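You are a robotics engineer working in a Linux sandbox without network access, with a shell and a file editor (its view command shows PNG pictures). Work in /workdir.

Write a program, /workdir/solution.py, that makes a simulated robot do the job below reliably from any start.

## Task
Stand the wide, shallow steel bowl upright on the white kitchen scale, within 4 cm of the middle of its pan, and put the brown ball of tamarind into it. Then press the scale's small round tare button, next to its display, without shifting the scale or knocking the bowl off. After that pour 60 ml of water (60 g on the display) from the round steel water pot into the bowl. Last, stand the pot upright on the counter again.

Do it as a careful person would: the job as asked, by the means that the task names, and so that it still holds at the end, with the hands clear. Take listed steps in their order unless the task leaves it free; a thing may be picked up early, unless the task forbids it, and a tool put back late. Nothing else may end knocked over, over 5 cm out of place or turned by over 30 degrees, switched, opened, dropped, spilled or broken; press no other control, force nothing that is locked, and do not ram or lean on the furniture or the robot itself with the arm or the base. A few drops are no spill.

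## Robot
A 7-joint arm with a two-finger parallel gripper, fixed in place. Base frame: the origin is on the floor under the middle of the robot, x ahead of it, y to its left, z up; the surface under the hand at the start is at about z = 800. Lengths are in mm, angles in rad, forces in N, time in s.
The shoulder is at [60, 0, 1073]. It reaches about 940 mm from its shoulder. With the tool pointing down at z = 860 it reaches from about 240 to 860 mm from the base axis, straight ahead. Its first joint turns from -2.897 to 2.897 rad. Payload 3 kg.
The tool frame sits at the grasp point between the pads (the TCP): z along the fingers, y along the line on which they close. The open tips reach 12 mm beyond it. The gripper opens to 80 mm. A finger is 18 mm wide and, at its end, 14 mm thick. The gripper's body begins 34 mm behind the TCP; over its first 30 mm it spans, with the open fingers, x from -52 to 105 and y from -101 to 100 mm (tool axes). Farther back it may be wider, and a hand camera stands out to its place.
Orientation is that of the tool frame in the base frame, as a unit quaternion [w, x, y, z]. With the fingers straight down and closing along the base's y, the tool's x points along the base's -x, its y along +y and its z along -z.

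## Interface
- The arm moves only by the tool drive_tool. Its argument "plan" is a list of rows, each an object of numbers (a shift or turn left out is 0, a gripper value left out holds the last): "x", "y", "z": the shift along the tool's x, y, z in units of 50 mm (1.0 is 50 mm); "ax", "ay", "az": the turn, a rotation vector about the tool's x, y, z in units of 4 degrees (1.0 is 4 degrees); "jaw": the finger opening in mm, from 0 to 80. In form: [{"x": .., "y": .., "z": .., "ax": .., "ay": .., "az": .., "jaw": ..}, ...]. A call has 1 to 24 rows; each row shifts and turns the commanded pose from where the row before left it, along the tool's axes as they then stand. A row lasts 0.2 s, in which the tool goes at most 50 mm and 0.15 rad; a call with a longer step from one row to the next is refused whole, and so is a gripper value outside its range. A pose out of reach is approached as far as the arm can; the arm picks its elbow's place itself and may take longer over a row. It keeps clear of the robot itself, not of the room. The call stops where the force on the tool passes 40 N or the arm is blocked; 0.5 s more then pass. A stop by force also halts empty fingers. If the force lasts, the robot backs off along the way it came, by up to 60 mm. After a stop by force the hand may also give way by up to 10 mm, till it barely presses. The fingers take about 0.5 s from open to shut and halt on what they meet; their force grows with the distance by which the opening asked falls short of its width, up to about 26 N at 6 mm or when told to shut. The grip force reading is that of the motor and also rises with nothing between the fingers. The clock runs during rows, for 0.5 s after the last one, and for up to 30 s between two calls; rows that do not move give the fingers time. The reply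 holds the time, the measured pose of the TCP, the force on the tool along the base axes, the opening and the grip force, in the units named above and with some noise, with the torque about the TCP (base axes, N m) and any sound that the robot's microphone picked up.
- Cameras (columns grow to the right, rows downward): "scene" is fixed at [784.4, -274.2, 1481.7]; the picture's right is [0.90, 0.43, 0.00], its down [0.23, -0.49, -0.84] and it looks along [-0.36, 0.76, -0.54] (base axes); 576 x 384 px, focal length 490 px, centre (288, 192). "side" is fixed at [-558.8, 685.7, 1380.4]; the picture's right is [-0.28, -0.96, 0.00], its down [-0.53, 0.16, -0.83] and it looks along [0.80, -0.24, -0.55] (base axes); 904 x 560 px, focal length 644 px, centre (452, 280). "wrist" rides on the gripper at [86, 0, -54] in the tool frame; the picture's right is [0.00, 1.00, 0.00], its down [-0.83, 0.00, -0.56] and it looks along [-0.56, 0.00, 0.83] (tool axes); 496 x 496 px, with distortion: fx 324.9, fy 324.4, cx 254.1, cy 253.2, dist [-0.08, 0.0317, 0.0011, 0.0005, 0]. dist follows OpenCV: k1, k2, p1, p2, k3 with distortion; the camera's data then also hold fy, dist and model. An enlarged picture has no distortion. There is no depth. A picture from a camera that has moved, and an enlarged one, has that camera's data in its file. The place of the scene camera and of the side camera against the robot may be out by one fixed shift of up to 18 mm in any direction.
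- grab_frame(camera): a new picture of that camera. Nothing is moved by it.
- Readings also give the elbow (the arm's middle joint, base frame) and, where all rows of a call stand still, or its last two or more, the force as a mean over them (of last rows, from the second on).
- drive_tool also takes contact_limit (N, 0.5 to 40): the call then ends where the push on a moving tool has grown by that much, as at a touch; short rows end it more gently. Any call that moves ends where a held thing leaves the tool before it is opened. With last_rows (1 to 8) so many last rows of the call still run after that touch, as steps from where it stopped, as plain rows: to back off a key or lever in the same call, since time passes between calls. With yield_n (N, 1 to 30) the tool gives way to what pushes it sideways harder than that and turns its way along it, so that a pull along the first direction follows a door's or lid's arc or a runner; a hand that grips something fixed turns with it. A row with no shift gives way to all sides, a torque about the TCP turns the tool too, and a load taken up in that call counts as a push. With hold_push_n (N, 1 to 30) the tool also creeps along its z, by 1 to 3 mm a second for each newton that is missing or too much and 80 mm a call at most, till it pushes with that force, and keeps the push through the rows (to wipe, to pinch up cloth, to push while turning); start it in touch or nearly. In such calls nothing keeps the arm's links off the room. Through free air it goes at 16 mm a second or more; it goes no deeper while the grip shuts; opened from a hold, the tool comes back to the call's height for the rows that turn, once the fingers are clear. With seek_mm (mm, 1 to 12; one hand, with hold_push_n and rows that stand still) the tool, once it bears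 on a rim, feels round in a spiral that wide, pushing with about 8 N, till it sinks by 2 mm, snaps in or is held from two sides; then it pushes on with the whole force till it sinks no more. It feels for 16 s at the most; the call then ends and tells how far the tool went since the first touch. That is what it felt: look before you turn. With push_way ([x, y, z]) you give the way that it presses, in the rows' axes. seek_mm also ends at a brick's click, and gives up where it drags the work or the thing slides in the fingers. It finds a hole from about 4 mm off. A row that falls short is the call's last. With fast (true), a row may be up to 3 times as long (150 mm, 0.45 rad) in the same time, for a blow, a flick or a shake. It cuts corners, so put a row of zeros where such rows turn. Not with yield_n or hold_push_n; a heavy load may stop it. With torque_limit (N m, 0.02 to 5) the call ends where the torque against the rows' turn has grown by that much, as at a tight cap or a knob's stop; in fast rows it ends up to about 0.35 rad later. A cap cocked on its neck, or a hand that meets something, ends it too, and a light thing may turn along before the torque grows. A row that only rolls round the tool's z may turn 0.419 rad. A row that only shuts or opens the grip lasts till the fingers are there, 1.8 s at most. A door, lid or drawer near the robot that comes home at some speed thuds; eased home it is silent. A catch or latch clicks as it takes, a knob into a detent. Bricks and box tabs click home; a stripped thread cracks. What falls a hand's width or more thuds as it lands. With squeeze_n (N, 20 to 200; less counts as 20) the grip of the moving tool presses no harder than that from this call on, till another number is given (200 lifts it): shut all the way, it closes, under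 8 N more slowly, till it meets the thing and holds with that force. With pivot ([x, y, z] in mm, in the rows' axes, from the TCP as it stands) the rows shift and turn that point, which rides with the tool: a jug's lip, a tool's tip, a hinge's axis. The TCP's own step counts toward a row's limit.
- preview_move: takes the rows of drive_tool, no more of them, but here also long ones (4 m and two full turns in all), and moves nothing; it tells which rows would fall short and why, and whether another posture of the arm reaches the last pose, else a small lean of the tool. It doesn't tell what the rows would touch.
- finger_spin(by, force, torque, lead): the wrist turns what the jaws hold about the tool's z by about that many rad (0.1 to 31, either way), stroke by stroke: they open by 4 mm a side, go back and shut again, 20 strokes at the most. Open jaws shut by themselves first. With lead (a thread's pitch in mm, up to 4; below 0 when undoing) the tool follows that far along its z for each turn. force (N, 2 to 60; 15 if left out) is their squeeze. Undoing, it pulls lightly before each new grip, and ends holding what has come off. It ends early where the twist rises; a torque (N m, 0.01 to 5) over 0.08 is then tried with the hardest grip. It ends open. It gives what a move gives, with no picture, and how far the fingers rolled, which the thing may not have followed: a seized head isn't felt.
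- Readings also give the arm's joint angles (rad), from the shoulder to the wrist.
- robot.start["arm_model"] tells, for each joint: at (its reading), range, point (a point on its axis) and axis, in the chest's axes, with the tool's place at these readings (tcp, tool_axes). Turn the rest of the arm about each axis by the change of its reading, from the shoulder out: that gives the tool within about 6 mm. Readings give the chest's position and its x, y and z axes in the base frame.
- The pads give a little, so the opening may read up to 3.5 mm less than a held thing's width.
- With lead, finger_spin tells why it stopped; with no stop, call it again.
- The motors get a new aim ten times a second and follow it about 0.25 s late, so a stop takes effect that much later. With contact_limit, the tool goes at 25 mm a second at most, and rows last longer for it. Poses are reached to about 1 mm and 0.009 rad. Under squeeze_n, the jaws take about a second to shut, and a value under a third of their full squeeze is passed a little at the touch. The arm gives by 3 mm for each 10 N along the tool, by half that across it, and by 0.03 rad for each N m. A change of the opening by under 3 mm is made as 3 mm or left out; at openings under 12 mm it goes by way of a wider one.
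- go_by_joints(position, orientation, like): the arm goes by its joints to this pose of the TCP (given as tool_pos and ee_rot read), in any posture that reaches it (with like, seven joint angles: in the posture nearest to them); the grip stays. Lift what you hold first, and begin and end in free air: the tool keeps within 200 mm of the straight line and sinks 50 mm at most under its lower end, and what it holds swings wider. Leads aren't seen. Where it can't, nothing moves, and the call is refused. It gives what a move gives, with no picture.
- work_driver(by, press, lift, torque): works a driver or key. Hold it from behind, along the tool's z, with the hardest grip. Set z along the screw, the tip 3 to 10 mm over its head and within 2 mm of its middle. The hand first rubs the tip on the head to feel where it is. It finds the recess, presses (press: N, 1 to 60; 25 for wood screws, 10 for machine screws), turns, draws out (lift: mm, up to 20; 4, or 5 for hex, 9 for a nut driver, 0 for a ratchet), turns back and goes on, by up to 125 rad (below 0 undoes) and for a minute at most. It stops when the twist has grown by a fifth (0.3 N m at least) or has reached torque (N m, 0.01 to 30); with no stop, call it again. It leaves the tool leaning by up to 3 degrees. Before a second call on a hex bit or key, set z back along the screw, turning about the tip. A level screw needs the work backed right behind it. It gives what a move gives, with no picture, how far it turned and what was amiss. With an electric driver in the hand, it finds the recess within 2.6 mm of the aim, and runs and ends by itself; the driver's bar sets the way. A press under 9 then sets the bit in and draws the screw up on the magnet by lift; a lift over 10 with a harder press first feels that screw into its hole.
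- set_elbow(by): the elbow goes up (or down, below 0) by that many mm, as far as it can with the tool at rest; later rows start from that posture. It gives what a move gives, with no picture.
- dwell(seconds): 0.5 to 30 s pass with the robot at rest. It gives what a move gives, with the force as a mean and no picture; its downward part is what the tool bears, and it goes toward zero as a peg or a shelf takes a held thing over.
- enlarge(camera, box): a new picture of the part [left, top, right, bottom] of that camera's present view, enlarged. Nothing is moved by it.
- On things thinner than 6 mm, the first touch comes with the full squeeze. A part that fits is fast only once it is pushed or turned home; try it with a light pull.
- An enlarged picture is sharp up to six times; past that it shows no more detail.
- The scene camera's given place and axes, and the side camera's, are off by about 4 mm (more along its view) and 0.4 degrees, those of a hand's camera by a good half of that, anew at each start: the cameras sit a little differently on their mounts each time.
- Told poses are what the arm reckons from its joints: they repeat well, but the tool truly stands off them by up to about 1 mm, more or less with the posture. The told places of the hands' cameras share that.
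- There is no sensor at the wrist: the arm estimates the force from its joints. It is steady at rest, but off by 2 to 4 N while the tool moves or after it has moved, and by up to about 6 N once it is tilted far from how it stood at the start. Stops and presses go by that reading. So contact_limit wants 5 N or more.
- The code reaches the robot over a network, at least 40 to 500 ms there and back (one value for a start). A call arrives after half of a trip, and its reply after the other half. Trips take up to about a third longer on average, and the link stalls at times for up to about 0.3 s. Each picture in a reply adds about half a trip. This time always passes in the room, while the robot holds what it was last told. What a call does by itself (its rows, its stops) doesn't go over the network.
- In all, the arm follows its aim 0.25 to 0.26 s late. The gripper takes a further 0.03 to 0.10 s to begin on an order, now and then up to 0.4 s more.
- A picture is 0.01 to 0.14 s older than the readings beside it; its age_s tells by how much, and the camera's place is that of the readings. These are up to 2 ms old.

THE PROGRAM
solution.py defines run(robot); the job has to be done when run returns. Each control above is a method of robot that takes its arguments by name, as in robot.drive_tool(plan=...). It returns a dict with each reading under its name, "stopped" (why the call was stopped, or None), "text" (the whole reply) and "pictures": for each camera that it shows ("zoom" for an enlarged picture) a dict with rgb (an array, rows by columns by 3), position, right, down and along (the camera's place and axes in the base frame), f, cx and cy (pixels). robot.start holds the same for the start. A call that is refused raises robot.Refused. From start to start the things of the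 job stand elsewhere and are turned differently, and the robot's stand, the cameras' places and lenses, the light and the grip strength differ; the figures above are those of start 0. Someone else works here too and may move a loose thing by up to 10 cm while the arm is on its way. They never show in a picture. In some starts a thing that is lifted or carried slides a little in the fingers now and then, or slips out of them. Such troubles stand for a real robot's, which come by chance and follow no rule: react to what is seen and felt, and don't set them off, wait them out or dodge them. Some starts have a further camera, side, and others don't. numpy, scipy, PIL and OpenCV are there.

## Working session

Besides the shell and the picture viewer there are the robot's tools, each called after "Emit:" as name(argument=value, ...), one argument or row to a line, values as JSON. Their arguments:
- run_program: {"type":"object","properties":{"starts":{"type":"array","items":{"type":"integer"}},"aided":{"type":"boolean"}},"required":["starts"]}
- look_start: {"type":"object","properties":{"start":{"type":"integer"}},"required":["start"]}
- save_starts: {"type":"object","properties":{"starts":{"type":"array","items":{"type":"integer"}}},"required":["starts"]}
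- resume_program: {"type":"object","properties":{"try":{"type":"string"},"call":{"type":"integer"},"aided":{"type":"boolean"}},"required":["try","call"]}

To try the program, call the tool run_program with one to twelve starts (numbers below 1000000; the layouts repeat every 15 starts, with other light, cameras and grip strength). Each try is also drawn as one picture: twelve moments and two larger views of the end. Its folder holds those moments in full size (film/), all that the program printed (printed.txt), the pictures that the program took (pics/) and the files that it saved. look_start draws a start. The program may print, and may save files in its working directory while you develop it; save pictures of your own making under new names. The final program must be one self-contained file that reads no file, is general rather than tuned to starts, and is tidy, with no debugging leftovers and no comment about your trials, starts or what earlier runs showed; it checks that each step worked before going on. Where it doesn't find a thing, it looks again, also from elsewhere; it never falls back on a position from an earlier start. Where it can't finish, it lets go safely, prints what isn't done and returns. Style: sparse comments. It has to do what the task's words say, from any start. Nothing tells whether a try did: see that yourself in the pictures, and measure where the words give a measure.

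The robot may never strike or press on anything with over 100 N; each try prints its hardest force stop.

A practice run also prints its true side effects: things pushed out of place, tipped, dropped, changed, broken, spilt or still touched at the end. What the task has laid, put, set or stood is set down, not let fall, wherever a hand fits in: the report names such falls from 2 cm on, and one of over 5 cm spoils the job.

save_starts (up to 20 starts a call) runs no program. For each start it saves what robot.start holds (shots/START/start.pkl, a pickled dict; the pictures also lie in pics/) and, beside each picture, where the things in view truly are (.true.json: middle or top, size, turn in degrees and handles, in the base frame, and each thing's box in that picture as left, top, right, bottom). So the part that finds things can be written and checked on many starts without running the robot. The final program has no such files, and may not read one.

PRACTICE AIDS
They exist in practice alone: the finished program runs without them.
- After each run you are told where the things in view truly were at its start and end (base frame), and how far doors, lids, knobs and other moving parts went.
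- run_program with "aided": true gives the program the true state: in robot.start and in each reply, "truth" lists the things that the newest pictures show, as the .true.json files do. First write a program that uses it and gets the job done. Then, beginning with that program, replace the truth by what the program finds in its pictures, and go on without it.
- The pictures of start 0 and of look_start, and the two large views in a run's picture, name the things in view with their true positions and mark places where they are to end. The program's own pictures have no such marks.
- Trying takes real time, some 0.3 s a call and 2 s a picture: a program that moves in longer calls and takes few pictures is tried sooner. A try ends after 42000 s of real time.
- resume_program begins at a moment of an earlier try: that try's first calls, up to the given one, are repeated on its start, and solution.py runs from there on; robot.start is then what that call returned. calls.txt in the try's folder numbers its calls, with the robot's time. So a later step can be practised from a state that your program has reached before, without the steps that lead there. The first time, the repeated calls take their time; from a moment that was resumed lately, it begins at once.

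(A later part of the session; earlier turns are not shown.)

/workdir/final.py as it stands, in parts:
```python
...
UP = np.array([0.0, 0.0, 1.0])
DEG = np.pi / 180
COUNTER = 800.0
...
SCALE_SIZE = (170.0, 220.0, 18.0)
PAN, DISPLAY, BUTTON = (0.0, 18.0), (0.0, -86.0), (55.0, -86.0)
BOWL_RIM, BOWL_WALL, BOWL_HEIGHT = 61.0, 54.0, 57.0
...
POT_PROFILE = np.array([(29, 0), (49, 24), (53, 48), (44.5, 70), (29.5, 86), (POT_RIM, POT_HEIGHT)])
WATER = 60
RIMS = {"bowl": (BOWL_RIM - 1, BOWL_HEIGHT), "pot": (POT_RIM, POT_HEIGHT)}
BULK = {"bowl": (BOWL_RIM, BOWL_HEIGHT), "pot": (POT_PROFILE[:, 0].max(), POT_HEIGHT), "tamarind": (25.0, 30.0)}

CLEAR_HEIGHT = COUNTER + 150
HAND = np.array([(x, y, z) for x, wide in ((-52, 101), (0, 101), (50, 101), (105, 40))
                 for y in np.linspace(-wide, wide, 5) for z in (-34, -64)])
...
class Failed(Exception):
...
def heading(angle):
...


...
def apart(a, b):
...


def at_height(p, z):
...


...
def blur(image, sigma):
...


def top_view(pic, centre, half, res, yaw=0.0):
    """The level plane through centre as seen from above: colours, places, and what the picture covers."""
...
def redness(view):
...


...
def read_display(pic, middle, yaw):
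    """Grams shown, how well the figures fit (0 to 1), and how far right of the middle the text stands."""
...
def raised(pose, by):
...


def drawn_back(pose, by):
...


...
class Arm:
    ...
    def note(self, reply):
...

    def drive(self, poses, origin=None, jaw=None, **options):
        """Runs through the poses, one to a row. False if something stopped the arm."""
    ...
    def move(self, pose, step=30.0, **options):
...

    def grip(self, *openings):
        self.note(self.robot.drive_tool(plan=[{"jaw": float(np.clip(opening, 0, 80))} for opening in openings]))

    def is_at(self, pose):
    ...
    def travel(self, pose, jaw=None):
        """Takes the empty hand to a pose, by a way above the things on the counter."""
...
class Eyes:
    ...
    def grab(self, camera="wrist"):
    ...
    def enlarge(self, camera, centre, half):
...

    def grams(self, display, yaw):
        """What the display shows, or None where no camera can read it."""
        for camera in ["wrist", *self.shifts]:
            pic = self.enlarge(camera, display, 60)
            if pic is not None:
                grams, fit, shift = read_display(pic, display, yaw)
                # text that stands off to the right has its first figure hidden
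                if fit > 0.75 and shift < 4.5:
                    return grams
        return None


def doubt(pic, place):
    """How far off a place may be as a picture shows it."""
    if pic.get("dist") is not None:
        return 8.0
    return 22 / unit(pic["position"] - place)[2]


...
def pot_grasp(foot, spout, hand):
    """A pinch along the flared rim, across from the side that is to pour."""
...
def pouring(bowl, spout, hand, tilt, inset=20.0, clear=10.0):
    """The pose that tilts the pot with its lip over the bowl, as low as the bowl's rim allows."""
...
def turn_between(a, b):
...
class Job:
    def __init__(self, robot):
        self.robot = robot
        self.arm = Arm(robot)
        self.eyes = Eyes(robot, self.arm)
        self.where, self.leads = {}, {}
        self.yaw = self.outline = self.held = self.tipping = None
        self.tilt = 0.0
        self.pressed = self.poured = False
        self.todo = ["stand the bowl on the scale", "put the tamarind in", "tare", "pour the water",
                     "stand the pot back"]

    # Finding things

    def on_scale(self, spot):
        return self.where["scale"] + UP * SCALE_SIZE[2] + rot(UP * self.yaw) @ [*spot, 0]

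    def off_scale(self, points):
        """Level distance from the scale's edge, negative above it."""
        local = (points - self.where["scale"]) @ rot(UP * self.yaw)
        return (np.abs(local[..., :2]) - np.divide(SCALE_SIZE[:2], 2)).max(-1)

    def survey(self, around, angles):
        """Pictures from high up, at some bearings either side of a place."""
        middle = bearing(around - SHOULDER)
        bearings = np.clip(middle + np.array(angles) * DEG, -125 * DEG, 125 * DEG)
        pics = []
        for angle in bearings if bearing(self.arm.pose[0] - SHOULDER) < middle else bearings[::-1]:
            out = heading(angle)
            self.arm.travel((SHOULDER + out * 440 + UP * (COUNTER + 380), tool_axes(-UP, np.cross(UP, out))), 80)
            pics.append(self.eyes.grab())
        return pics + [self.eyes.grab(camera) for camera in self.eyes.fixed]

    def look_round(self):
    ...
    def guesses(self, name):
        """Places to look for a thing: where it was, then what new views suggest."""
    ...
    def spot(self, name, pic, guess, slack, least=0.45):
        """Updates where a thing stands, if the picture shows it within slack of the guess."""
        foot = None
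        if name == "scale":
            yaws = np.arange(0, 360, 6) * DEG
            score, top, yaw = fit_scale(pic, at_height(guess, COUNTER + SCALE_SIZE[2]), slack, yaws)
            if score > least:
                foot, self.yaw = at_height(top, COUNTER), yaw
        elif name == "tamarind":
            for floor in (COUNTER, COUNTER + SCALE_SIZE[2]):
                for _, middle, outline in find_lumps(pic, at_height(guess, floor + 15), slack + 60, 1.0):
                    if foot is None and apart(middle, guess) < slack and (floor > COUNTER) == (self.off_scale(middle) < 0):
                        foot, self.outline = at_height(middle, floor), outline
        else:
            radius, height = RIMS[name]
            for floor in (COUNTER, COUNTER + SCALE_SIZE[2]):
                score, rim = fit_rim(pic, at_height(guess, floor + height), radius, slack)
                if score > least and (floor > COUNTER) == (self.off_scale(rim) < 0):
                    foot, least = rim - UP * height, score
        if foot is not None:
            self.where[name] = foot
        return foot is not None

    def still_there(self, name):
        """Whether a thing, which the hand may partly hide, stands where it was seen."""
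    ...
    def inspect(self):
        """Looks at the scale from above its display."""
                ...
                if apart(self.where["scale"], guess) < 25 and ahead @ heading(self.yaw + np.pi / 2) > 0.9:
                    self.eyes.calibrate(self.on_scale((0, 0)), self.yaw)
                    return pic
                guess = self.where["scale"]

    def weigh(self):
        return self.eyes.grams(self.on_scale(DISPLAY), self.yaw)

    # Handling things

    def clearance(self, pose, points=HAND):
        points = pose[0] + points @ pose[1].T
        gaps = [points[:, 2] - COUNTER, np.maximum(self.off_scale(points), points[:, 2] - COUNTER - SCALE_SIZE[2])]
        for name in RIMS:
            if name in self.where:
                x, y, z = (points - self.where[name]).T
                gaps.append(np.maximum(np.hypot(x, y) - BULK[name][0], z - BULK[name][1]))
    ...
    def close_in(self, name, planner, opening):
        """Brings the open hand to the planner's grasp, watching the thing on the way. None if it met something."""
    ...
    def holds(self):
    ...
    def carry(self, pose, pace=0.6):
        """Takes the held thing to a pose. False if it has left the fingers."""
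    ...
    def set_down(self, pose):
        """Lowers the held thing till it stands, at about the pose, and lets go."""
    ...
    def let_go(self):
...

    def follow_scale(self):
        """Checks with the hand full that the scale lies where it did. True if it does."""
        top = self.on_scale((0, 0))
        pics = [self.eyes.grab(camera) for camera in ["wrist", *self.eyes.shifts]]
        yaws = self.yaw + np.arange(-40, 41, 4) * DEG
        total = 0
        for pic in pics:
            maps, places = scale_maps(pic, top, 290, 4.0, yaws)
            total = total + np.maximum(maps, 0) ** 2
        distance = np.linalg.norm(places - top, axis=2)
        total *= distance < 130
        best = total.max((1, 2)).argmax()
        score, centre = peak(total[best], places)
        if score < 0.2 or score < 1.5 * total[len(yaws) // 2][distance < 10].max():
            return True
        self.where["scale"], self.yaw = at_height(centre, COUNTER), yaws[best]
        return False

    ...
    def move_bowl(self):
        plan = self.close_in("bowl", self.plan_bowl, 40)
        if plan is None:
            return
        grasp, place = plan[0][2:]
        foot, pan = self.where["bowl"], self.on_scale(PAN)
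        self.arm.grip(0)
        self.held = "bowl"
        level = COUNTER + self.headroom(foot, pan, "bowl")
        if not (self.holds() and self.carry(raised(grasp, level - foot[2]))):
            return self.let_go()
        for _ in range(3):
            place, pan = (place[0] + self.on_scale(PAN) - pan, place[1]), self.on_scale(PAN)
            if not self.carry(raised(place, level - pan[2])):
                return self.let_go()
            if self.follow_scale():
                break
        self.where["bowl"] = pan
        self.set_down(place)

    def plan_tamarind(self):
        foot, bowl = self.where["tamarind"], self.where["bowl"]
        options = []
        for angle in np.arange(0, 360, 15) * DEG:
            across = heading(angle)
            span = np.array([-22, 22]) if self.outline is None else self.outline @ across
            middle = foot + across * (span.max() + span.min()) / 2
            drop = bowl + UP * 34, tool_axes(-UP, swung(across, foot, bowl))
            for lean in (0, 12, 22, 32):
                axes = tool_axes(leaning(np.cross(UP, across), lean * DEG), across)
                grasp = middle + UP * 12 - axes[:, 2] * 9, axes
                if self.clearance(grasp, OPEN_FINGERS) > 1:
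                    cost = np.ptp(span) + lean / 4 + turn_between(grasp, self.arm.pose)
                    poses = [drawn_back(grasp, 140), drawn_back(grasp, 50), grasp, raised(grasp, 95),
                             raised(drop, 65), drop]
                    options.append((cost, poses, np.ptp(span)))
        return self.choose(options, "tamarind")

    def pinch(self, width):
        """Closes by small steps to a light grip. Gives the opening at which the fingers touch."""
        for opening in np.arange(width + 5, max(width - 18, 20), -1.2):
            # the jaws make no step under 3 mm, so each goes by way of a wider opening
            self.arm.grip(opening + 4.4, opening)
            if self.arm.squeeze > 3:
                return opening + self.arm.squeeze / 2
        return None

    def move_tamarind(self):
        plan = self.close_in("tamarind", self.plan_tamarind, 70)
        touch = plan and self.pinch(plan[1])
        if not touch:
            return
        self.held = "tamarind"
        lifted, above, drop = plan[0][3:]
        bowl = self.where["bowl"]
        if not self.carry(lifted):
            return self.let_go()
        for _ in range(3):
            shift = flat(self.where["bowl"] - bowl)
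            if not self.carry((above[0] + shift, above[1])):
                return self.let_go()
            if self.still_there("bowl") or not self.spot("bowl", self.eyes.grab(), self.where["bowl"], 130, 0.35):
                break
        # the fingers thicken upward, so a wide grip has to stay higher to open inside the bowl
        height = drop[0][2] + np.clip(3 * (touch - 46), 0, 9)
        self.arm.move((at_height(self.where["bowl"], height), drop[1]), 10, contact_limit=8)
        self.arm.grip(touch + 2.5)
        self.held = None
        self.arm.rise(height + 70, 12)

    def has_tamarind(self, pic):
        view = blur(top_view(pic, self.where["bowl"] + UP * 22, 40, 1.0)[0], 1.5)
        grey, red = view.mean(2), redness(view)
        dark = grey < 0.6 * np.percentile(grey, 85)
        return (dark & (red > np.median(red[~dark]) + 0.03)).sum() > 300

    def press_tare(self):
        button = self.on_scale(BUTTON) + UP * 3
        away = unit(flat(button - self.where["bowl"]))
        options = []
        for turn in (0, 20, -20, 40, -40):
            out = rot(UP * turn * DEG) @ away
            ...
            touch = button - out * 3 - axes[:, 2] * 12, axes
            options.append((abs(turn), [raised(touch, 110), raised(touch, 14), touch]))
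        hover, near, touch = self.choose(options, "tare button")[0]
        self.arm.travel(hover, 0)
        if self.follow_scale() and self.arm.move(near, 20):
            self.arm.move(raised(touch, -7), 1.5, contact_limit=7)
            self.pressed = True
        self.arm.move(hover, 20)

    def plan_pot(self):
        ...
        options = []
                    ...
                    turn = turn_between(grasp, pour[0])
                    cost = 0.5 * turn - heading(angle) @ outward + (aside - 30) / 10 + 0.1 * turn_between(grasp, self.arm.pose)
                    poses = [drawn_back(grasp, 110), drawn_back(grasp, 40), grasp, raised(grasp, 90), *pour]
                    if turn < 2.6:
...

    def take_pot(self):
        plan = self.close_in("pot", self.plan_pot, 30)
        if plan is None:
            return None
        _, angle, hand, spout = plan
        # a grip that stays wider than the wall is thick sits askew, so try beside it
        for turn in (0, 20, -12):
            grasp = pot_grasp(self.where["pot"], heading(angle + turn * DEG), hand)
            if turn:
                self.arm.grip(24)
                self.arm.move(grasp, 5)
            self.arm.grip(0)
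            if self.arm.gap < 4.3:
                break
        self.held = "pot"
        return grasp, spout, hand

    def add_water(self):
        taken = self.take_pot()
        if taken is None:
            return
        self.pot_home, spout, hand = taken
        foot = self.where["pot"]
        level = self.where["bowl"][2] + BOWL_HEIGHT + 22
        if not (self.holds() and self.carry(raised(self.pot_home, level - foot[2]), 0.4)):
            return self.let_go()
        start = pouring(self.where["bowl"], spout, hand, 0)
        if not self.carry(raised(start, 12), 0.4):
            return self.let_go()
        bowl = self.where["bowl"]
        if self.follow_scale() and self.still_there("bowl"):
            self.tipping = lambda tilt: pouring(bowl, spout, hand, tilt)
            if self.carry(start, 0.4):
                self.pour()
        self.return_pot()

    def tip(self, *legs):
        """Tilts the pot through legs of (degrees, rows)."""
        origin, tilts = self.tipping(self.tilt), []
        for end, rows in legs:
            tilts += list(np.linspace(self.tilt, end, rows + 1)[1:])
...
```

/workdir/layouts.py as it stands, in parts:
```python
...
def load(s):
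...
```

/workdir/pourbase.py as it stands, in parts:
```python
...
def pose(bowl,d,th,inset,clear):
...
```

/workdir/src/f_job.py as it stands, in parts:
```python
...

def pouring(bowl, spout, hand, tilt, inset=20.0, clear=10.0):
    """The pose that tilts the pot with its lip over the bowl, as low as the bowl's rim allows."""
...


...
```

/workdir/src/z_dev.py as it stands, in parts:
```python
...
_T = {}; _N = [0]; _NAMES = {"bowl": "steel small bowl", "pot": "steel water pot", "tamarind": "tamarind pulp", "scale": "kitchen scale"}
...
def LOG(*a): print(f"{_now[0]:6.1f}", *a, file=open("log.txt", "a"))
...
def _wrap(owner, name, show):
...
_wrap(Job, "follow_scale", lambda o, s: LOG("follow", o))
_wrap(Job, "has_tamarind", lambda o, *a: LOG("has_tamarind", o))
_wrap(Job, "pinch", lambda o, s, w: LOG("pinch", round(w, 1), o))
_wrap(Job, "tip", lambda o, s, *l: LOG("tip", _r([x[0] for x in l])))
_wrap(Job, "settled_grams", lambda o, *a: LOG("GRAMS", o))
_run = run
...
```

```bash
cd /workdir && ls runs/015_start1 | head -20; ls runs/015_start1 | wc -l; cut -c1-170 runs/015_start1/log.txt | head -170
```

```text
calls.txt
film
film.png
log.txt
p001_scene.pkl
p002_wrist.pkl
p003_side.pkl
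p004_wrist.pkl
p005_wrist.pkl
p006_wrist.pkl
p007_scene.pkl
p008_side.pkl
p009_wrist.pkl
p010_wrist.pkl
p011_scene.pkl
p012_side.pkl
p013_wrist.pkl
p014_wrist.pkl
p015_wrist.pkl
p016_scene.pkl
70
   0.0 likely scale [array([342., 438.]), array([270., 426.]), array([180., 582.])] err [ 4. -3.]
   3.9   #1 drive 12 [  81.4  439.3 1180.1] gap 79.9 0.1 F [0.1, -0.8, -0.7] q [ 1.6 -0.4 -0.1  2.2 -0.   1.3  0. ] 
   6.0   #3 drive 6 [ 298.4  369.3 1179.1] gap 79.9 0.0 F [0.9, 2.0, -1.0] q [ 1.4 -0.4 -0.3  2.2 -0.1  1.3  0.1] 
   8.1   #5 drive 7 [ 467.   166.5 1181. ] gap 79.9 0.1 F [-1.2, 1.0, -2.5] q [ 1.1 -0.5 -0.6  2.2 -0.2  1.4  0.2] 
   8.1 likely scale [array([342., 438.]), array([270., 426.]), array([396., 486.])] err [ 4. -3.]
   8.1 likely bowl [array([120. , 522.5]), array([542.5, 102.5]), array([280. , -12.5])] err [0.  0.5]
   8.1 likely pot [array([535. ,  97.5]), array([ 97.5, 500. ]), array([155., 460.])] err [-3.   1.5]
   8.1 likely tamarind [array([290.7, 801.8])] err [-4.3 -4.2]
  14.4   #9 drive 9 [ 310.2  388.4 1029.6] gap 79.9 0.1 F [0.4, -2.3, 0.3] q [ 1.4 -0.2 -0.4  2.4 -0.1  0.9  0.1] 
  14.4     fit_scale p009_wrist 0.94 [336.2 439.8 818. ] 292.0
  14.4 spot scale p009_wrist True [336.2 439.8 800. ] err [-1.8 -1.2]
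  16.5   #11 drive 5 [ 281.1  417.2 1029.9] gap 79.9 0.0 F [-0.8, -2.0, -1.0] q [ 1.3 -0.2 -0.2  2.4 -0.1  0.9  0.7] 
  16.5     fit_scale p010_wrist 0.93 [335.2 441.8 818. ] 292.0
  16.5 spot scale p010_wrist True [335.2 441.8 800. ] err [-2.8  0.8]
  16.5     fit_scale p011_scene 0.8 [335.2 448.8 818. ] 292.0
  16.5     fit_scale p012_side 0.65 [317.4 445.8 818. ] 294.0
  16.5     rim p012_side 60.0 0.23 [276.8 431.9 857. ]
  16.5     rim p012_side 60.0 0.23 [327.9 447.  875. ]
  16.5 spot bowl p012_side False [120.  522.5 800. ] err [0.  0.5]
  16.5 NEXT 0
  18.7   #15 drive 4 [146.5 476.1 975.7] gap 40.1 0.1 F [-0.7, -0.8, -0.9] q [ 1.5 -0.1 -0.1  2.5  0.1  0.7  0.7] 
  18.7     rim p013_wrist 60.0 0.81 [118.4 522.5 857. ]
  18.7     rim p013_wrist 60.0 0.4 [108.1 514.9 875. ]
  18.7 spot bowl p013_wrist True [118.4 522.5 800. ] err [-1.6  0.5]
  20.1   #17 drive 3 [145.7 475.1 886.1] gap 40.1 0.1 F [-1.8, 0.1, -0.6] q [ 1.5  0.1 -0.1  2.5  0.2  0.4  0.7] 
  20.1     rim p014_wrist 60.0 0.54 [118.2 521.  857. ]
  20.1     rim p014_wrist 60.0 0.23 [ 98.1 509.5 875. ]
  20.1 spot bowl p014_wrist True [118.2 521.  800. ] err [-1.8 -1. ]
  22.5   #19 drive 5 [145.6 475.8 845.8] gap 40.1 0.1 F [0.2, -0.6, 0.3] q [ 1.5  0.2 -0.1  2.5  0.4  0.3  0.6] 
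  23.5   #20 drive 1 [145.4 475.8 846.6] gap 5.5 42.6 F [-0.1, -0.4, 2.7] q [ 1.5  0.2 -0.1  2.5  0.4  0.3  0.5] 
  24.9   #21 drive 4 [145.4 475.9 893.4] gap 5.3 41.9 F [-1.2, -1.3, -2.5] q [ 1.5  0.1 -0.1  2.5  0.2  0.4  0.7] 
  28.7   #22 drive 15 [354.8 396.3 894.4] gap 4.8 41.6 F [1.0, 0.8, -3.0] q [ 1.2  0.1 -0.3  2.5  0.3  0.5  0.6] 
  28.7 follow True
  30.6   #26 drive 3 [355.1 394.  877.6] gap 4.6 42.3 F [-0.3, -0.2, -0.6] q [ 1.3  0.2 -0.4  2.5  0.4  0.4  0.6] 
  33.1   #27 drive 20 [355.4 395.  865.2] gap 4.6 41.5 F [0.1, 1.2, -0.6] q [ 1.3  0.2 -0.3  2.5  0.4  0.4  0.5] STOP stopped in row 10: the force on the tool changed by 
  34.1   #28 drive 1 [355.3 394.9 865.2] gap 27.6 0.0 F [-2.1, -0.4, -1.1] q [ 1.3  0.2 -0.3  2.5  0.4  0.4  0.5] 
  35.9   #29 drive 5 [355.8 387.6 914.6] gap 27.6 0.2 F [-2.0, -2.6, -2.1] q [ 1.3  0.1 -0.4  2.5  0.2  0.5  0.7] 
  36.9   #30 drive 2 [355.6 387.9 949.7] gap 27.6 0.1 F [0.5, 0.2, -1.0] q [ 1.3 -0.  -0.4  2.5  0.1  0.6  0.7] 
  38.3   #31 drive 4 [ 278.7  419.3 1030.5] gap 79.9 0.1 F [0.1, 0.6, 0.1] q [ 1.4 -0.2 -0.3  2.4 -0.1  0.9  0.8] 
  38.3     fit_scale p018_wrist 0.81 [334.5 442.  818. ] 293.0
  38.3 spot scale p018_wrist True [334.5 442.  800. ] err [-3.5  1. ]
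  38.3     rim p018_wrist 60.0 0.59 [363.3 450.5 857. ]
  38.3     rim p018_wrist 60.0 0.79 [354.3 447.7 875. ]
  38.3 spot bowl p018_wrist True [354.3 447.7 818. ] err [-2.7  0.7]
  38.3 has_tamarind False
  38.3 NEXT 1
  44.9   #33 drive 24 [300.4 657.9 981.4] gap 70.1 0.0 F [-1.2, -0.6, 0.1] q [ 1.3  0.5 -0.1  1.6 -0.1  1.  -2. ] 
  47.8   #34 drive 11 [290.5 770.8 956.7] gap 70.1 0.1 F [1.3, -1.3, -0.3] q [ 1.1  0.9  0.3  1.1 -0.2  1.  -3.4] 
  47.8 spot tamarind p019_wrist True [294.6 811.5 800. ] err [-0.4  5.5]
  50.4   #36 drive 4 [291.1 799.7 869.9] gap 70.1 0.1 F [-0.4, 0.2, -1.3] q [ 1.2  1.1  0.2  0.9 -0.2  0.9 -3.1] 
  50.4 spot tamarind p020_wrist True [295.3 812.6 800. ] err [0.3 6.6]
  53.2   #38 drive 6 [294.5 809.5 821.4] gap 70.1 0.0 F [-1.5, 0.0, 0.0] q [ 1.2  1.3  0.2  0.6 -0.2  1.  -3.1] 
  54.4   #39 drive 2 [295.1 809.4 821. ] gap 55.0 0.1 F [-1.5, -0.2, -1.9] q [ 1.2  1.3  0.2  0.6 -0.2  1.  -3.1] 
  55.6   #40 drive 2 [295.1 809.4 820.8] gap 53.3 0.0 F [-1.4, -0.2, -2.0] q [ 1.2  1.3  0.2  0.6 -0.2  1.  -3.1] 
  56.8   #41 drive 2 [295.1 809.4 820.8] gap 53.0 0.1 F [-1.4, -0.3, -1.9] q [ 1.2  1.3  0.2  0.6 -0.2  1.  -3.1] 
  58.0   #42 drive 2 [295.1 809.4 820.8] gap 51.6 0.1 F [-1.6, -0.2, -1.9] q [ 1.2  1.3  0.2  0.6 -0.2  1.  -3.1] 
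  59.2   #43 drive 2 [295.1 809.4 820.8] gap 49.9 0.7 F [-1.6, -0.2, -2.0] q [ 1.2  1.3  0.2  0.6 -0.2  1.  -3.1] 
  60.4   #44 drive 2 [295.1 809.4 820.8] gap 49.2 2.1 F [-1.6, -0.2, -2.0] q [ 1.2  1.3  0.2  0.6 -0.2  1.  -3.1] 
  61.8   #45 drive 2 [295.1 809.4 820.8] gap 47.8 6.1 F [-1.3, -0.2, -2.0] q [ 1.2  1.3  0.2  0.6 -0.2  1.  -3.1] STOP stopped in row 2: the held thing left the tool; the
  61.8 pinch 50.0 50.83790629331055
  63.9   #46 drive 7 [294.  809.5 915.6] gap 47.8 5.4 F [-1.9, -0.8, -1.8] q [ 1.2  1.2  0.2  0.7 -0.2  1.1 -3.1] 
  69.3   #47 drive 24 [355.8 458.7 916.8] gap 47.8 5.9 F [-1.8, 0.3, -1.5] q [ 0.8  0.2  0.2  2.2 -0.1  0.7 -3.1] 
  70.5   #48 drive 3 [353.8 447.1 917.5] gap 47.8 5.3 F [-1.2, -1.1, -0.9] q [ 0.8  0.2  0.2  2.3 -0.1  0.7 -3.1] 
  70.5     rim p021_wrist 60.0 0.43 [354.4 443.4 857. ]
  70.5     rim p021_wrist 60.0 0.4 [360.3 450.3 875. ]
  70.5 spot bowl p021_wrist True [360.3 450.3 818. ] err [3.3 3.3]
  73.5   #50 drive 6 [354.4 448.1 860.7] gap 47.8 6.0 F [-1.5, -0.7, -0.4] q [ 0.8  0.3  0.1  2.3 -0.1  0.6 -3.1] 
  74.3   #51 drive 1 [354.4 448.1 861.2] gap 53.8 0.0 F [0.0, -1.0, -0.9] q [ 0.8  0.3  0.1  2.3 -0.1  0.6 -3.1] 
  76.1   #52 drive 6 [354.4 447.7 930.9] gap 53.8 0.1 F [-0.7, -0.4, -0.2] q [ 0.8  0.2  0.2  2.3 -0.   0.7 -3.1] 
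  76.9   #53 drive 1 [354.2 447.3 949.7] gap 53.8 0.1 F [0.0, 1.1, -1.2] q [ 0.8  0.1  0.2  2.3 -0.   0.8 -3.1] 
  82.4   #54 drive 24 [ 292.3  424.9 1017.4] gap 79.7 0.1 F [-1.3, -1.0, -1.1] q [ 0.8 -0.1  0.3  2.4  0.   0.9 -0. ] 
  84.0   #55 drive 5 [ 279.5  418.5 1029.8] gap 79.7 0.2 F [-0.1, 1.2, 0.3] q [ 0.8 -0.2  0.2  2.4  0.1  0.9  0.6] 
  84.0     fit_scale p022_wrist 0.8 [334.5 442.2 818. ] 293.0
  84.0 spot scale p022_wrist True [334.5 442.2 800. ] err [-3.5  1.2]
  84.0     rim p022_wrist 60.0 0.63 [364.5 450.7 857. ]
  84.0     rim p022_wrist 60.0 0.77 [354.4 447.9 875. ]
  84.0 spot bowl p022_wrist True [354.4 447.9 818. ] err [-2.6  0.9]
  84.0 has_tamarind True
  86.0     read p023_zoom [180.0, 0.93, -0.56]
  87.8     read p024_zoom [180.0, 0.93, -0.56]
  87.8 GRAMS 180
  87.8 NEXT 2
  90.0   #61 drive 7 [276.5 358.  943.5] gap 0.0 22.2 F [-0.9, 0.3, -0.6] q [ 0.9 -0.2  0.2  2.8 -0.   0.4  0.2] 
  90.0 follow True
  92.3   #65 drive 5 [277.  358.5 846.5] gap 0.0 22.6 F [-0.1, 0.5, -0.2] q [ 0.8  0.1  0.1  2.8 -0.5  0.1  0.6] 
  95.3   #66 drive 14 [276.5 358.4 833.1] gap 0.0 22.1 F [-0.5, 0.0, 3.3] q [ 0.8  0.2  0.1  2.8 -0.6  0.   0.7] STOP stopped in row 12: the force on the tool changed by 
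  97.1   #67 drive 6 [275.9 357.3 942. ] gap 0.0 22.2 F [-0.4, 1.2, -0.7] q [ 0.8 -0.2  0.3  2.8  0.1  0.4  0.1] 
  97.9   #68 drive 1 [276.3 357.4 949.8] gap 0.0 22.3 F [-1.1, -0.5, -2.0] q [ 0.8 -0.3  0.3  2.8  0.1  0.4  0.1] 
  99.7   #69 drive 6 [ 279.7  418.8 1030.1] gap 79.7 0.1 F [-0.9, 1.1, -2.3] q [ 0.7 -0.2  0.4  2.4  0.1  0.9  0.6] 
  99.7     fit_scale p028_wrist 0.8 [334.5 442.2 818. ] 293.0
  99.7 spot scale p028_wrist True [334.5 442.2 800. ] err [-3.5  1.2]
  99.7     rim p028_wrist 60.0 0.61 [363.3 450.8 857. ]
  99.7     rim p028_wrist 60.0 0.79 [354.3 448.  875. ]
  99.7 spot bowl p028_wrist True [354.3 448.  818. ] err [-2.7  1. ]
 101.7     read p029_zoom [0.0, 0.93, -0.38]
 103.5     read p030_zoom [0.0, 0.93, -0.38]
 103.5 GRAMS 0
 103.5 NEXT 3
 106.3   #75 drive 10 [ 462.6  116.5 1001.1] gap 29.8 0.1 F [1.8, -0.5, 0.3] q [ 0.4 -0.4 -0.1  2.8 -0.5  0.5 -0.6] 
 106.3     rim p031_wrist 39.0 0.72 [534.9  94.7 907. ]
 106.3     rim p031_wrist 39.0 0.38 [489.8  81.1 925. ]
 106.3 spot pot p031_wrist True [534.9  94.7 800. ] err [-3.1 -1.3]
 107.7   #77 drive 3 [489.2 107.2 936.7] gap 29.8 0.1 F [1.4, -0.6, 0.5] q [ 0.3 -0.1 -0.1  2.7 -0.7  0.3 -0.4] 
 107.7     rim p032_wrist 39.0 0.58 [534.4  94.8 907. ]
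 107.7     rim p032_wrist 39.0 0.14 [553.   79.8 925. ]
 107.7 spot pot p032_wrist True [534.4  94.8 800. ] err [-3.6 -1.2]
 110.1   #79 drive 5 [502.8 103.  898.4] gap 29.8 0.1 F [1.5, 0.7, -1.7] q [ 0.2  0.  -0.1  2.7 -0.9  0.2 -0.3] 
 111.1   #80 drive 1 [503.  103.5 899. ] gap 3.6 42.0 F [1.0, 0.2, 0.4] q [ 0.2  0.  -0.1  2.7 -1.   0.2 -0.2] 
 113.7   #81 drive 10 [503.  103.6 995. ] gap 3.4 42.0 F [0.9, -0.7, -4.6] q [ 0.3 -0.3 -0.1  2.7 -0.5  0.4 -0.7] 
 119.1   #82 drive 24 [419.9 318.2 994.3] gap 2.9 41.5 F [0.7, 0.4, -5.2] q [ 0.5 -0.2  0.2  2.5 -0.5  0.6 -0.2] 
 124.1   #83 drive 22 [264.3 459.6 996.8] gap 2.9 41.8 F [0.5, -1.9, -4.9] q [ 0.7 -0.1  0.5  2.4 -0.5  0.8  0.1] 
 124.1 follow True
 124.1     rim p036_wrist 60.0 0.27 [372.3 444.9 857. ]
 124.1     rim p036_wrist 60.0 0.36 [357.5 445.2 875. ]
 124.1 spot bowl p036_wrist True [357.5 445.2 818. ] err [ 0.5 -1.8]
 125.9   #88 drive 2 [262.8 459.4 983.6] gap 2.9 42.2 F [-0.6, 0.4, -4.7] q [ 0.7 -0.   0.5  2.4 -0.5  0.8  0.2] 
 130.1   #89 drive 18 [278.  457.4 990.5] gap 2.9 41.9 F [-0.6, 0.3, -5.0] q [ 0.6  0.1  0.4  2.2  0.4  1.1 -0.6] 
 130.1 tip [39.0, 43.0, 45.0]
 131.2     read p037_zoom [0.0, 0.96, 1.88]
 132.5     read p038_zoom [0.0, 0.96, 1.88]
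 132.5 GRAMS 0
 133.9   #94 drive 3 [280.3 457.7 989.4] gap 2.9 42.3 F [-1.4, -1.4, -6.5] q [ 0.6  0.1  0.4  2.2  0.4  1.1 -0.7] 
 133.9 tip [47.5]
 133.9     read p039_zoom [0.0, 0.95, 1.88]
 135.2   #96 drive 3 [282.4 457.  988.2] gap 2.9 42.2 F [-1.2, 0.4, -6.3] q [ 0.6  0.1  0.4  2.2  0.4  1.1 -0.7] 
 135.2 tip [50.0]
 135.2     read p040_zoom [0.0, 0.93, 1.5]
 136.6   #98 drive 3 [284.7 457.1 987.3] gap 2.9 41.5 F [0.1, -1.0, -3.4] q [ 0.6  0.1  0.4  2.1  0.5  1.2 -0.7] 
 136.6 tip [52.5]
 136.6     read p041_zoom [0.0, 0.96, 1.5]
 138.2   #100 drive 3 [286.6 456.3 985.9] gap 2.9 41.5 F [-1.8, -1.3, -4.4] q [ 0.6  0.2  0.4  2.1  0.5  1.2 -0.7] 
 138.2 tip [55.0]
 138.2     read p042_zoom [0.0, 0.95, 1.5]
 139.5   #102 drive 3 [289.5 456.1 985.4] gap 2.9 41.6 F [0.2, -1.6, -7.0] q [ 0.6  0.2  0.4  2.1  0.5  1.2 -0.8] 
 139.5 tip [57.5]
 139.5     read p043_zoom [0.0, 0.95, 1.5]
 140.9   #104 drive 3 [291.  455.9 985. ] gap 2.9 42.1 F [-1.2, -2.2, -5.9] q [ 0.6  0.2  0.4  2.1  0.5  1.3 -0.8] 
 140.9 tip [60.0]
 140.9     read p044_zoom [5.0, 0.95, 1.5]
 142.4   #106 drive 3 [294.5 455.3 983.5] gap 2.9 41.6 F [-2.0, -1.3, -7.7] q [ 0.6  0.2  0.3  2.1  0.5  1.3 -0.8] 
 142.4 tip [62.5]
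 142.4     read p045_zoom [28.0, 0.95, 1.5]
 144.4   #108 drive 6 [286.9 456.3 985.8] gap 2.9 42.0 F [-2.0, -1.5, -4.9] q [ 0.6  0.2  0.4  2.1  0.5  1.2 -0.7] 
 144.4 tip [55.5]
 148.0     read p046_zoom [26.0, 0.92, 1.5]
 151.8     read p047_zoom [27.0, 0.92, 1.5]
 151.8 GRAMS 27
 155.5   #113 drive 15 [288.1 456.5 985.1] gap 2.9 42.4 F [-1.3, -2.4, -4.8] q [ 0.6  0.2  0.4  2.1  0.5  1.2 -0.8] 
 155.5 tip [63.8, 63.8, 56.8]
 158.6     read p048_zoom [30.0, 0.93, 1.5]
 161.9     read p049_zoom [28.0, 0.94, 1.5]
 165.2     read p050_zoom [29.0, 0.93, 1.5]
 165.2 GRAMS 29
 169.0   #120 drive 15 [289.4 456.4 985.1] gap 2.9 41.9 F [-1.8, -0.3, -6.1] q [ 0.6  0.2  0.4  2.1  0.5  1.3 -0.8] 
 169.0 tip [65.1, 65.1, 58.1]
 172.1     read p051_zoom [33.0, 0.91, 1.5]
 175.3     read p052_zoom [40.0, 0.96, 1.5]
 178.6     read p053_zoom [40.0, 0.96, 1.5]
 178.6 GRAMS 40
 182.4   #127 drive 15 [290.2 456.  985. ] gap 2.9 41.9 F [-1.6, -1.8, -6.5] q [ 0.6  0.2  0.4  2.1  0.5  1.3 -0.8] 
 182.4 tip [65.99, 65.99, 58.99]
 185.5     read p054_zoom [50.0, 0.96, 1.5]
 188.7     read p055_zoom [50.0, 0.96, 1.5]
 188.7 GRAMS 50
 192.5   #132 drive 15 [289.9 456.1 984.8] gap 2.9 42.2 F [-0.7, -0.7, -4.5] q [ 0.6  0.2  0.4  2.1  0.5  1.3 -0.8] 
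 192.5 tip [66.32, 66.32, 59.32]
 195.6     read p056_zoom [57.0, 0.93, 1.5]
 198.9     read p057_zoom [57.0, 0.93, 1.5]
 198.9 GRAMS 57
 202.7   #137 drive 15 [289.9 455.9 984.8] gap 2.9 41.8 F [-1.1, -0.2, -4.8] q [ 0.6  0.2  0.4  2.1  0.5  1.3 -0.8] 
```

```bash
cd /workdir && for s in 2 3 10; do echo == $s; awk '/NEXT 2/{f=1} f{print} /NEXT 3/{exit}' runs/015_start$s/log.txt | grep drive | cut -c1-330 | head -5; done; sed -n '/drive_tool/p' runs/015_start3/calls.txt | head -3 | cut -c1-200; grep -n "40" runs/015_start3/calls.txt | grep -i stop | cut -c1-300
```

```text
== 2
 201.8   #134 drive 7 [280.  413.7 942.7] gap 0.0 25.4 F [0.7, -0.3, 0.9] q [ 0.9 -0.1  0.2  2.6  0.2  0.4 -0.3] 
 204.8   #138 drive 5 [280.5 414.1 846.7] gap 0.0 25.3 F [1.7, 0.8, 1.4] q [ 0.9  0.2  0.2  2.6  0.1  0.1 -0.3] 
 208.2   #139 drive 15 [280.3 414.1 833.7] gap 0.0 24.5 F [-0.7, 0.0, 3.6] q [ 0.9  0.2  0.2  2.6  0.1  0.1 -0.3] STOP stopped in row 13: the force on the tool changed by as much as was asked; the commanded pose now lies on the row's line, as far along as the tool got heard: click
 210.2   #140 drive 6 [280.  414.1 941.7] gap 0.0 25.1 F [0.6, 0.6, 0.1] q [ 0.9 -0.1  0.2  2.6  0.2  0.4 -0.3] 
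 211.2   #141 drive 1 [280.2 414.2 950.7] gap 0.0 25.3 F [0.9, 1.2, -1.9] q [ 0.9 -0.1  0.2  2.6  0.2  0.4 -0.3] 
== 3
 107.9   #79 drive 10 [382.4 118.2 942.5] gap 0.0 29.5 F [0.3, -0.6, -1.0] q [ 1.1 -0.6 -0.9  2.9 -0.4  0.7 -1.1] 
 110.1   #83 drive 5 [383.8 117.8 847.1] gap 0.0 29.5 F [0.0, -1.2, -1.5] q [ 1.6 -0.3 -1.4  2.9 -0.2  0.3 -1.3] 
 112.9   #84 drive 15 [383.7 117.9 832.8] gap 0.3 1.1 F [-2.0, -2.3, 1.9] q [ 1.8 -0.2 -1.6  2.9 -0.1  0.2 -1.4] STOP stopped in row 12: the force on the tool passed its limit at 40 N (the readings are from after the stop); the commanded pose is now the measured one heard: click
 114.7   #85 drive 6 [382.6 117.9 942.4] gap 0.0 0.1 F [-0.8, 0.5, -1.4] q [ 1.  -0.6 -0.9  2.9 -0.4  0.7 -1.1] 
 115.5   #86 drive 1 [382.5 117.9 949.7] gap 0.0 0.0 F [-1.6, 1.1, -2.2] q [ 1.  -0.6 -0.9  2.9 -0.4  0.7 -1.1] 
== 10
 111.4   #74 drive 7 [468.4 488.1 942. ] gap 0.0 20.9 F [-1.0, -1.2, 1.9] q [ 0.6  0.4  0.3  1.9  0.2  0.8 -1.5] 
 113.8   #78 drive 5 [468.1 488.4 847.3] gap 0.0 20.8 F [-0.3, -0.9, 1.3] q [ 0.6  0.6  0.2  1.9  0.2  0.6 -1.5] 
 117.2   #79 drive 15 [468.  487.2 832.9] gap 0.0 20.7 F [-1.7, -0.5, 3.8] q [ 0.6  0.6  0.2  1.9  0.1  0.6 -1.5] STOP stopped in row 14: the force on the tool changed by as much as was asked; the commanded pose now lies on the row's line, as far along as the tool got heard: click
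 119.1   #80 drive 6 [467.4 488.  942.3] gap 0.0 21.0 F [-0.6, -0.8, -0.1] q [ 0.6  0.4  0.3  1.9  0.2  0.8 -1.5] 
 119.9   #81 drive 1 [467.1 487.9 949.2] gap 0.0 21.1 F [-0.9, -0.4, 1.2] q [ 0.6  0.4  0.3  1.9  0.2  0.8 -1.4] 
1 3.3 s drive_tool
3 5.2 s drive_tool
5 7.5 s drive_tool
```

```bash
cd /workdir && cp -r src src_old1 && python3 - <<'E'
import re
s=open('src/f_job.py').read()
def sub(a,b,new):
    """replace from marker a up to (not including) marker b"""
    global s
    i=s.index(a); j=s.index(b,i) if b else len(s)
    s=s[:i]+new+s[j:]
def rep(a,b):
    global s
    assert s.count(a)==1,(a,s.count(a)); s=s.replace(a,b)

sub("        self.yaw = self.outline","    # Finding things",'''        self.yaw = self.outline = self.held = self.home = self.tipping = self.bowl_grams = self.top = None
        self.step, self.tilt, self.pressed = 0, 0.0, False
        self.tries = [0] * len(STEPS)

''')
rep('''                    if foot is None and apart(middle, guess) < slack and (floor > COUNTER) == (self.off_scale(middle) < 0):
''','''                    if foot is None and apart(middle, guess) < slack and floor == self.floor_at(middle):
''')
rep('''                if score > least and (floor > COUNTER) == (self.off_scale(rim) < 0):
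''','''                if score > least and floor == self.floor_at(rim):
''')
rep('''    def survey(self, around, angles):''','''    def floor_at(self, place):
        return COUNTER + SCALE_SIZE[2] * (self.off_scale(place) < 0)

    def survey(self, around, angles):''')
sub("    def weigh(self):","    # Handling things",'''    def weigh(self, sure=0.75):
        """The display's reading. Where glare hides it, the wrist camera is moved for another view."""
        for shift in (0, 30, -60, 80, 0):
            if shift and self.held:
                self.tip((max(self.tilt - 13, 0), 6))
            elif shift:
                self.arm.move((self.arm.pose[0] + heading(self.yaw) * shift, self.arm.pose[1]))
            grams = self.eyes.grams(self.on_scale(DISPLAY), self.yaw, sure)
            if grams is not None:
                return grams
        raise Failed("the display cannot be read")

    def water(self):
        """Grams of water in the bowl. While the water is astir, the display wavers and reads low."""
        readings = []
        for _ in range(10):
            self.robot.dwell(seconds=0.5)
            grams = self.weigh()
            readings = [earlier for earlier in readings if abs(earlier - grams) < 4] + [grams]
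            if len(readings) >= (3 if np.ptp(readings) else 5):
                break
        return np.mean(readings) + (3.5 if np.ptp(readings) else 0)

''')
rep('''    def follow_scale(self):''','''    def put_back(self):
        """Stands what the hand holds where it was taken."""
        if self.held and self.tilt > 0:
            self.tip((0, int(self.tilt / 3) + 1))
        if self.held:
            level = max(self.arm.pose[0][2] + 12 * bool(self.tipping), self.home[0][2] + 60)
            if all(self.carry((at_height(p, level), r), 0.4) for p, r in (self.arm.pose, self.home)):
                self.set_down(self.home)
        self.tipping, self.tilt = None, 0.0

    def follow_scale(self):''')
rep('''        self.held = "bowl"
''','''        self.held, self.home = "bowl", grasp
''')
rep('''                grasp = middle + UP * 12 - axes[:, 2] * 9, axes
''','''                height = 4.5 + 12 * np.cos(lean * DEG) + 9 * np.sin(lean * DEG)
                grasp = middle + UP * 12.5 + axes[:, 2] * (height - 12.5) / axes[2, 2], axes
''')
rep("drop = bowl + UP * 34,","drop = bowl + UP * 34,")
sub("    def pinch(self, width):","    def move_tamarind(self):",'''    def pinch(self, width):
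        """Closes by small steps to a light grip. Gives the opening at which the fingers touch."""
        opening = width + 6
        while opening > max(width - 18, 20):
            # the jaws make no step under 3 mm, so each goes by way of a wider opening
            self.arm.grip(max(self.arm.gap + 3.2, opening + 4))
            self.arm.grip(opening)
            if self.arm.squeeze > 4.8:
                return opening + self.arm.squeeze / LUMP_STIFFNESS
            opening -= np.clip((5.8 - self.arm.squeeze) / LUMP_STIFFNESS, 0.6, 2.2)
        return None

''')
rep('''        self.held = "tamarind"
        lifted, above, drop = plan[0][3:]
''','''        self.held, self.home = "tamarind", plan[0][2]
        lifted, above, drop = plan[0][3:]
''')
rep('''        height = drop[0][2] + np.clip(3 * (touch - 46), 0, 9)
''','''        height = self.where["bowl"][2] + (29 if touch < 48 else 38)
''')
rep('''        self.arm.grip(touch + 2.5)
''','''        self.arm.grip(touch + 2.3)
''')
sub("    def has_tamarind(self, pic):","    def press_tare(self):",'''    def shows_tamarind(self, pic):
        view = blur(top_view(pic, self.where["bowl"] + UP * 22, 40, 1.0)[0], 1.5)
        grey, red = view.mean(2), redness(view)
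        dark = grey < 0.6 * np.percentile(grey, 85)
        return (dark & (red > np.median(red[~dark]) + 0.03)).sum() > 150

''')
rep("raised(touch, 14), touch]))","raised(touch, 9), touch]))")
rep('''        if self.follow_scale() and self.arm.move(near, 20):
            self.arm.move(raised(touch, -7), 1.5, contact_limit=7)
''','''        if self.follow_scale() and self.arm.move(raised(near, 15), 20) and self.arm.move(near, 4, contact_limit=7):
            firmer = self.tries[self.step] - 1
            self.arm.move(raised(touch, -3 - 2 * firmer), 0.6, contact_limit=7 + 5 * firmer)
''')
rep('''                    cost = 0.5 * turn - heading(angle) @ outward + (aside - 30) / 10 + 0.1 * turn_between(grasp, self.arm.pose)
''','''                    cost = turn / 2 + turn_between(grasp, self.arm.pose) / 10 - heading(angle) @ outward + aside / 10
''')
sub("    def take_pot(self):",None,'''    def take_pot(self):
        plan = self.close_in("pot", self.plan_pot, 30)
        if plan is None:
            return None
        (_, _, self.home, *_), angle, hand, spout = plan
        self.arm.grip(0)
        # a grip that stays wider than the wall is thick sits askew, so try beside it
        offset = np.interp(self.arm.gap, (3, 5.1, 5.8), (0, 10, 20)) * DEG
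        for turn in (offset, -offset):
            if self.arm.gap > 4.3:
                self.home = pot_grasp(self.where["pot"], heading(angle + turn), hand)
                self.arm.grip(24)
                self.arm.move(self.home, 4)
                self.arm.grip(0)
        self.held = "pot"
        return spout, hand

    def add_water(self):
        taken = self.take_pot()
        if taken is None:
            return
        bowl = self.where["bowl"]
        start = pouring(bowl, *taken, 0)
        lifted = raised(self.home, bowl[2] + BOWL_HEIGHT + 22 - self.where["pot"][2])
        if not (self.holds() and self.carry(lifted, 0.4) and self.carry(raised(start, 12), 0.4)):
            return self.let_go()
        if self.follow_scale() and self.still_there("bowl") and self.carry(start, 0.4):
            self.tipping = lambda tilt: pouring(bowl, *taken, tilt)
            self.pour()
        self.put_back()
        self.check_pot()

    def tip(self, *legs):
        """Tilts the pot through legs of (degrees, rows)."""
        origin, tilts = self.tipping(self.tilt), []
        for end, rows in legs:
            if end > 88:
                raise Failed("the pot gives no more water")
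            tilts += list(np.linspace(tilts[-1] if tilts else self.tilt, end, rows + 1)[1:])
        self.tilt = tilts[-1]
        if not self.arm.drive([self.tipping(tilt) for tilt in tilts], origin) or not self.holds():
            raise Failed(f"the pour was cut short ({self.arm.stopped})")

    def tip_further(self, by, rows, hold=0):
        """Tilts past the steepest tilt so far; after a hold there, back till the water stops."""
        ready = self.top - 7
        if self.tilt < ready - 1:
            self.tip((ready - 1, int((ready - self.tilt) / 3) + 1), (ready, 3))
        self.top += by
        rise = self.top, rows + 3 * (not hold and self.tilt < self.top - by - 1)
        self.tip(*([rise, (self.top, hold), (self.top - 7, rows)] if hold else [rise]))

    def pour(self):
        if self.top is None:
            # a shallow layer splashes out of the bowl, so the first two thirds go in at one go
            self.top, grams = 45, 0
            while grams < 30:
                if grams < 3:
                    self.tip_further(2.5, 3)
                else:
                    self.tip_further((47 - grams) / FLOW, 6, 8)
                grams = self.weigh(0.55)
            if self.tilt == self.top:
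                self.tip((self.top - 7, 6))
        else:
            self.top -= 4
            self.tip_further(0, 5, 5)
        self.robot.dwell(seconds=1)
        grams, dose = self.water(), 5
        while grams < WATER - 2:
            missing = WATER - grams
            # a dose gives about half of what stands above the lip, so part of the last one is still to come
            self.tip_further((2 * max(0.7 * missing, min(missing, 5)) - 1.2 * dose) / FLOW, 5, 5)
            self.robot.dwell(seconds=1)
            before, grams = grams, self.water()
            dose = np.clip(grams - before, 0, 15)

    def check_pot(self):
        """Makes sure that the pot stands upright."""
        self.arm.move(drawn_back(self.arm.pose, 60))
        if self.spot("pot", self.eyes.grab(), self.where["pot"], 130):
            return
        for guess in self.guesses("pot"):
            self.where["pot"] = guess
            self.arm.travel(self.plan_pot()[0][0], 30)
            if self.spot("pot", self.eyes.grab(), guess, 130):
                return

    def next_step(self):
        """Looks at the scale and gives the first step that is still to do."""
        pic = self.inspect()
        pan = self.on_scale(PAN)
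        if not (self.spot("bowl", pic, pan, 130) and apart(self.where["bowl"], pan) < 25):
            return 0
        if self.top is not None:
            grams = self.water()
            if grams > WATER + 6:
                print(f"Not as asked: the bowl holds about {grams:.0f} g of water.")
            return 3 if grams < WATER - 4 else None
        grams = self.weigh()
        if self.bowl_grams is None:
            self.bowl_grams = grams
        if not (self.pressed or grams > self.bowl_grams + 15 and self.shows_tamarind(pic)):
            return 1
        return 3 if self.pressed and grams <= 1 else 2

    def do(self):
        self.look_round()
        actions = self.move_bowl, self.move_tamarind, self.press_tare, self.add_water
        while (step := self.next_step()) is not None:
            self.step = step
            self.tries[step] += 1
            if self.tries[step] > 5:
                raise Failed("five tries did not do it")
            actions[step]()

    def give_up(self):
        """Puts down what the hand holds and lifts the hand clear."""
        try:
            self.put_back()
        except (Failed, self.robot.Refused):
            if self.held:
                self.arm.move((at_height(self.arm.pose[0], self.home[0][2] - 5), self.home[1]), 5, contact_limit=8)
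                self.let_go()
        self.arm.rise(CLEAR_HEIGHT + 50)


def run(robot):
    job = Job(robot)
    try:
        job.do()
    except (Failed, robot.Refused) as trouble:
        job.give_up()
        print(f"Not done: {'; '.join(STEPS[job.step:])}. Reason: {trouble}.")
''')
open('src/f_job.py','w').write(s)

s=open('src/a_head.py').read()
rep('''WATER = 60
''','''WATER = 60
FLOW = 9.0  # grams that the pot gives for each further degree of tilt
LUMP_STIFFNESS = 2.3  # N per mm
STEPS = ("stand the bowl on the scale", "put the tamarind into the bowl", "tare the scale",
         "pour the water and stand the pot back")
''')
open('src/a_head.py','w').write(s)

s=open('src/e_eyes.py').read()
sub("    def grams(self, display, yaw):","\n\ndef doubt",'''    def grams(self, display, yaw, sure):
        """What the display shows, or None where the figures fit worse than sure in all cameras."""
        best = None
        for camera in ["wrist", *self.shifts]:
            pic = self.enlarge(camera, display, 60)
            if pic is not None:
                grams, fit, shift = read_display(pic, display, yaw)
                # text that stands off to the right has its first figure hidden
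                if fit > sure and abs(shift) < 4.5:
                    best, sure = grams, fit
                    if fit > 0.75:
                        break
        return best
''')
open('src/e_eyes.py','w').write(s)

s=open('src/d_arm.py').read()
rep('''    def grip(self, *openings):
        self.note(self.robot.drive_tool(plan=[{"jaw": float(np.clip(opening, 0, 80))} for opening in openings]))
''','''    def grip(self, opening):
        self.note(self.robot.drive_tool(plan=[{"jaw": float(np.clip(opening, 0, 80))}]))
''')
open('src/d_arm.py','w').write(s)

s=open('src/z_dev.py').read()
rep('''_wrap(Job, "has_tamarind", lambda o, *a: LOG("has_tamarind", o))''','''_wrap(Job, "shows_tamarind", lambda o, *a: LOG("shows_tamarind", o))''')
rep('''_wrap(Job, "settled_grams", lambda o, *a: LOG("GRAMS", o))''','''_wrap(Job, "water", lambda o, *a: LOG("GRAMS", round(o, 1)))
def _inhand(job):
    t = _T.get(_NAMES.get(job.held))
    if t: LOG("inhand", job.held, job.arm.pose[1].T @ (np.array(t["centre"]) - job.arm.pose[0]), {k: v for k, v in t.items() if k not in ("name", "box", "size")})
_wrap(Job, "follow_scale", lambda o, s: _inhand(s))
_wrap(Job, "still_there", lambda o, s, n: _inhand(s))
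_wrap(Job, "weigh", lambda o, s, *a: _inhand(s))
if DRY:
    def _pour(self):
        self.top = 45
        for t in (20, 35, 45, 52):
            self.tip((t, 6)); self.eyes.grams(self.on_scale(DISPLAY), self.yaw, 0.75)
        self.eyes.grab(); _inhand(self)
    Job.pour = _pour
    _ns = Job.next_step
    Job.next_step = lambda s: None if s.top is not None else _ns(s)''')
open('src/z_dev.py','w').write(s)
E
cat > build.sh <<'E'
cd /workdir; cat src/[a-f]_*.py > final.py
case "$1" in
 final) cp final.py solution.py;;
 dry) (cat final.py; echo "DRY = True"; cat src/z_dev.py) > solution.py;;
 *) (cat final.py; echo "DRY = False"; cat src/z_dev.py) > solution.py;;
esac
python3 -c "import solution"
E
sh build.sh dry; awk 'length>120' final.py | cut -c1-60; python3 -c "
import pickle,glob
p=pickle.load(open('runs/015_start1/p036_wrist.pkl','rb'))
for k,v in p['truth'].items():
    if 'pot' in k or 'bowl' in k or 'tamar' in k: print(v)
"
```

```text
{'name': 'steel small bowl', 'centre': [357.0, 447.0, 847.0], 'size': [115.0, 116.0, 57.0], 'yaw': -139.0, 'tilt': 0, 'foot_top_z': [818.0, 875.0]}
{'name': 'tamarind pulp', 'centre': [349.0, 441.0, 834.0], 'size': [50.0, 50.0, 30.0], 'yaw': -28.0, 'tilt': 26, 'foot_top_z': [806.0, 863.0]}
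{'name': 'steel water pot', 'centre': [298.0, 453.0, 951.0], 'size': [105.0, 106.0, 107.0], 'yaw': -48.0, 'tilt': 2, 'foot_top_z': [894.0, 1007.0]}
```

```bash
cd /workdir && python3 - <<'E'
s=open('src/f_job.py').read()
def rep(a,b):
    global s
    assert s.count(a)==1,(a,s.count(a)); s=s.replace(a,b)
rep("def pouring(bowl, spout, hand, tilt, inset=20.0, clear=10.0):","def pouring(bowl, spout, hand, tilt, clear=10.0, inset=20.0):")
rep("self.tipping = lambda tilt: pouring(bowl, *taken, tilt)","self.tipping = lambda tilt: pouring(bowl, *taken, tilt, 7 + 3 * self.tries[self.step])")
open('src/f_job.py','w').write(s)
E
sh build.sh dry
```

```text
(no output)
```

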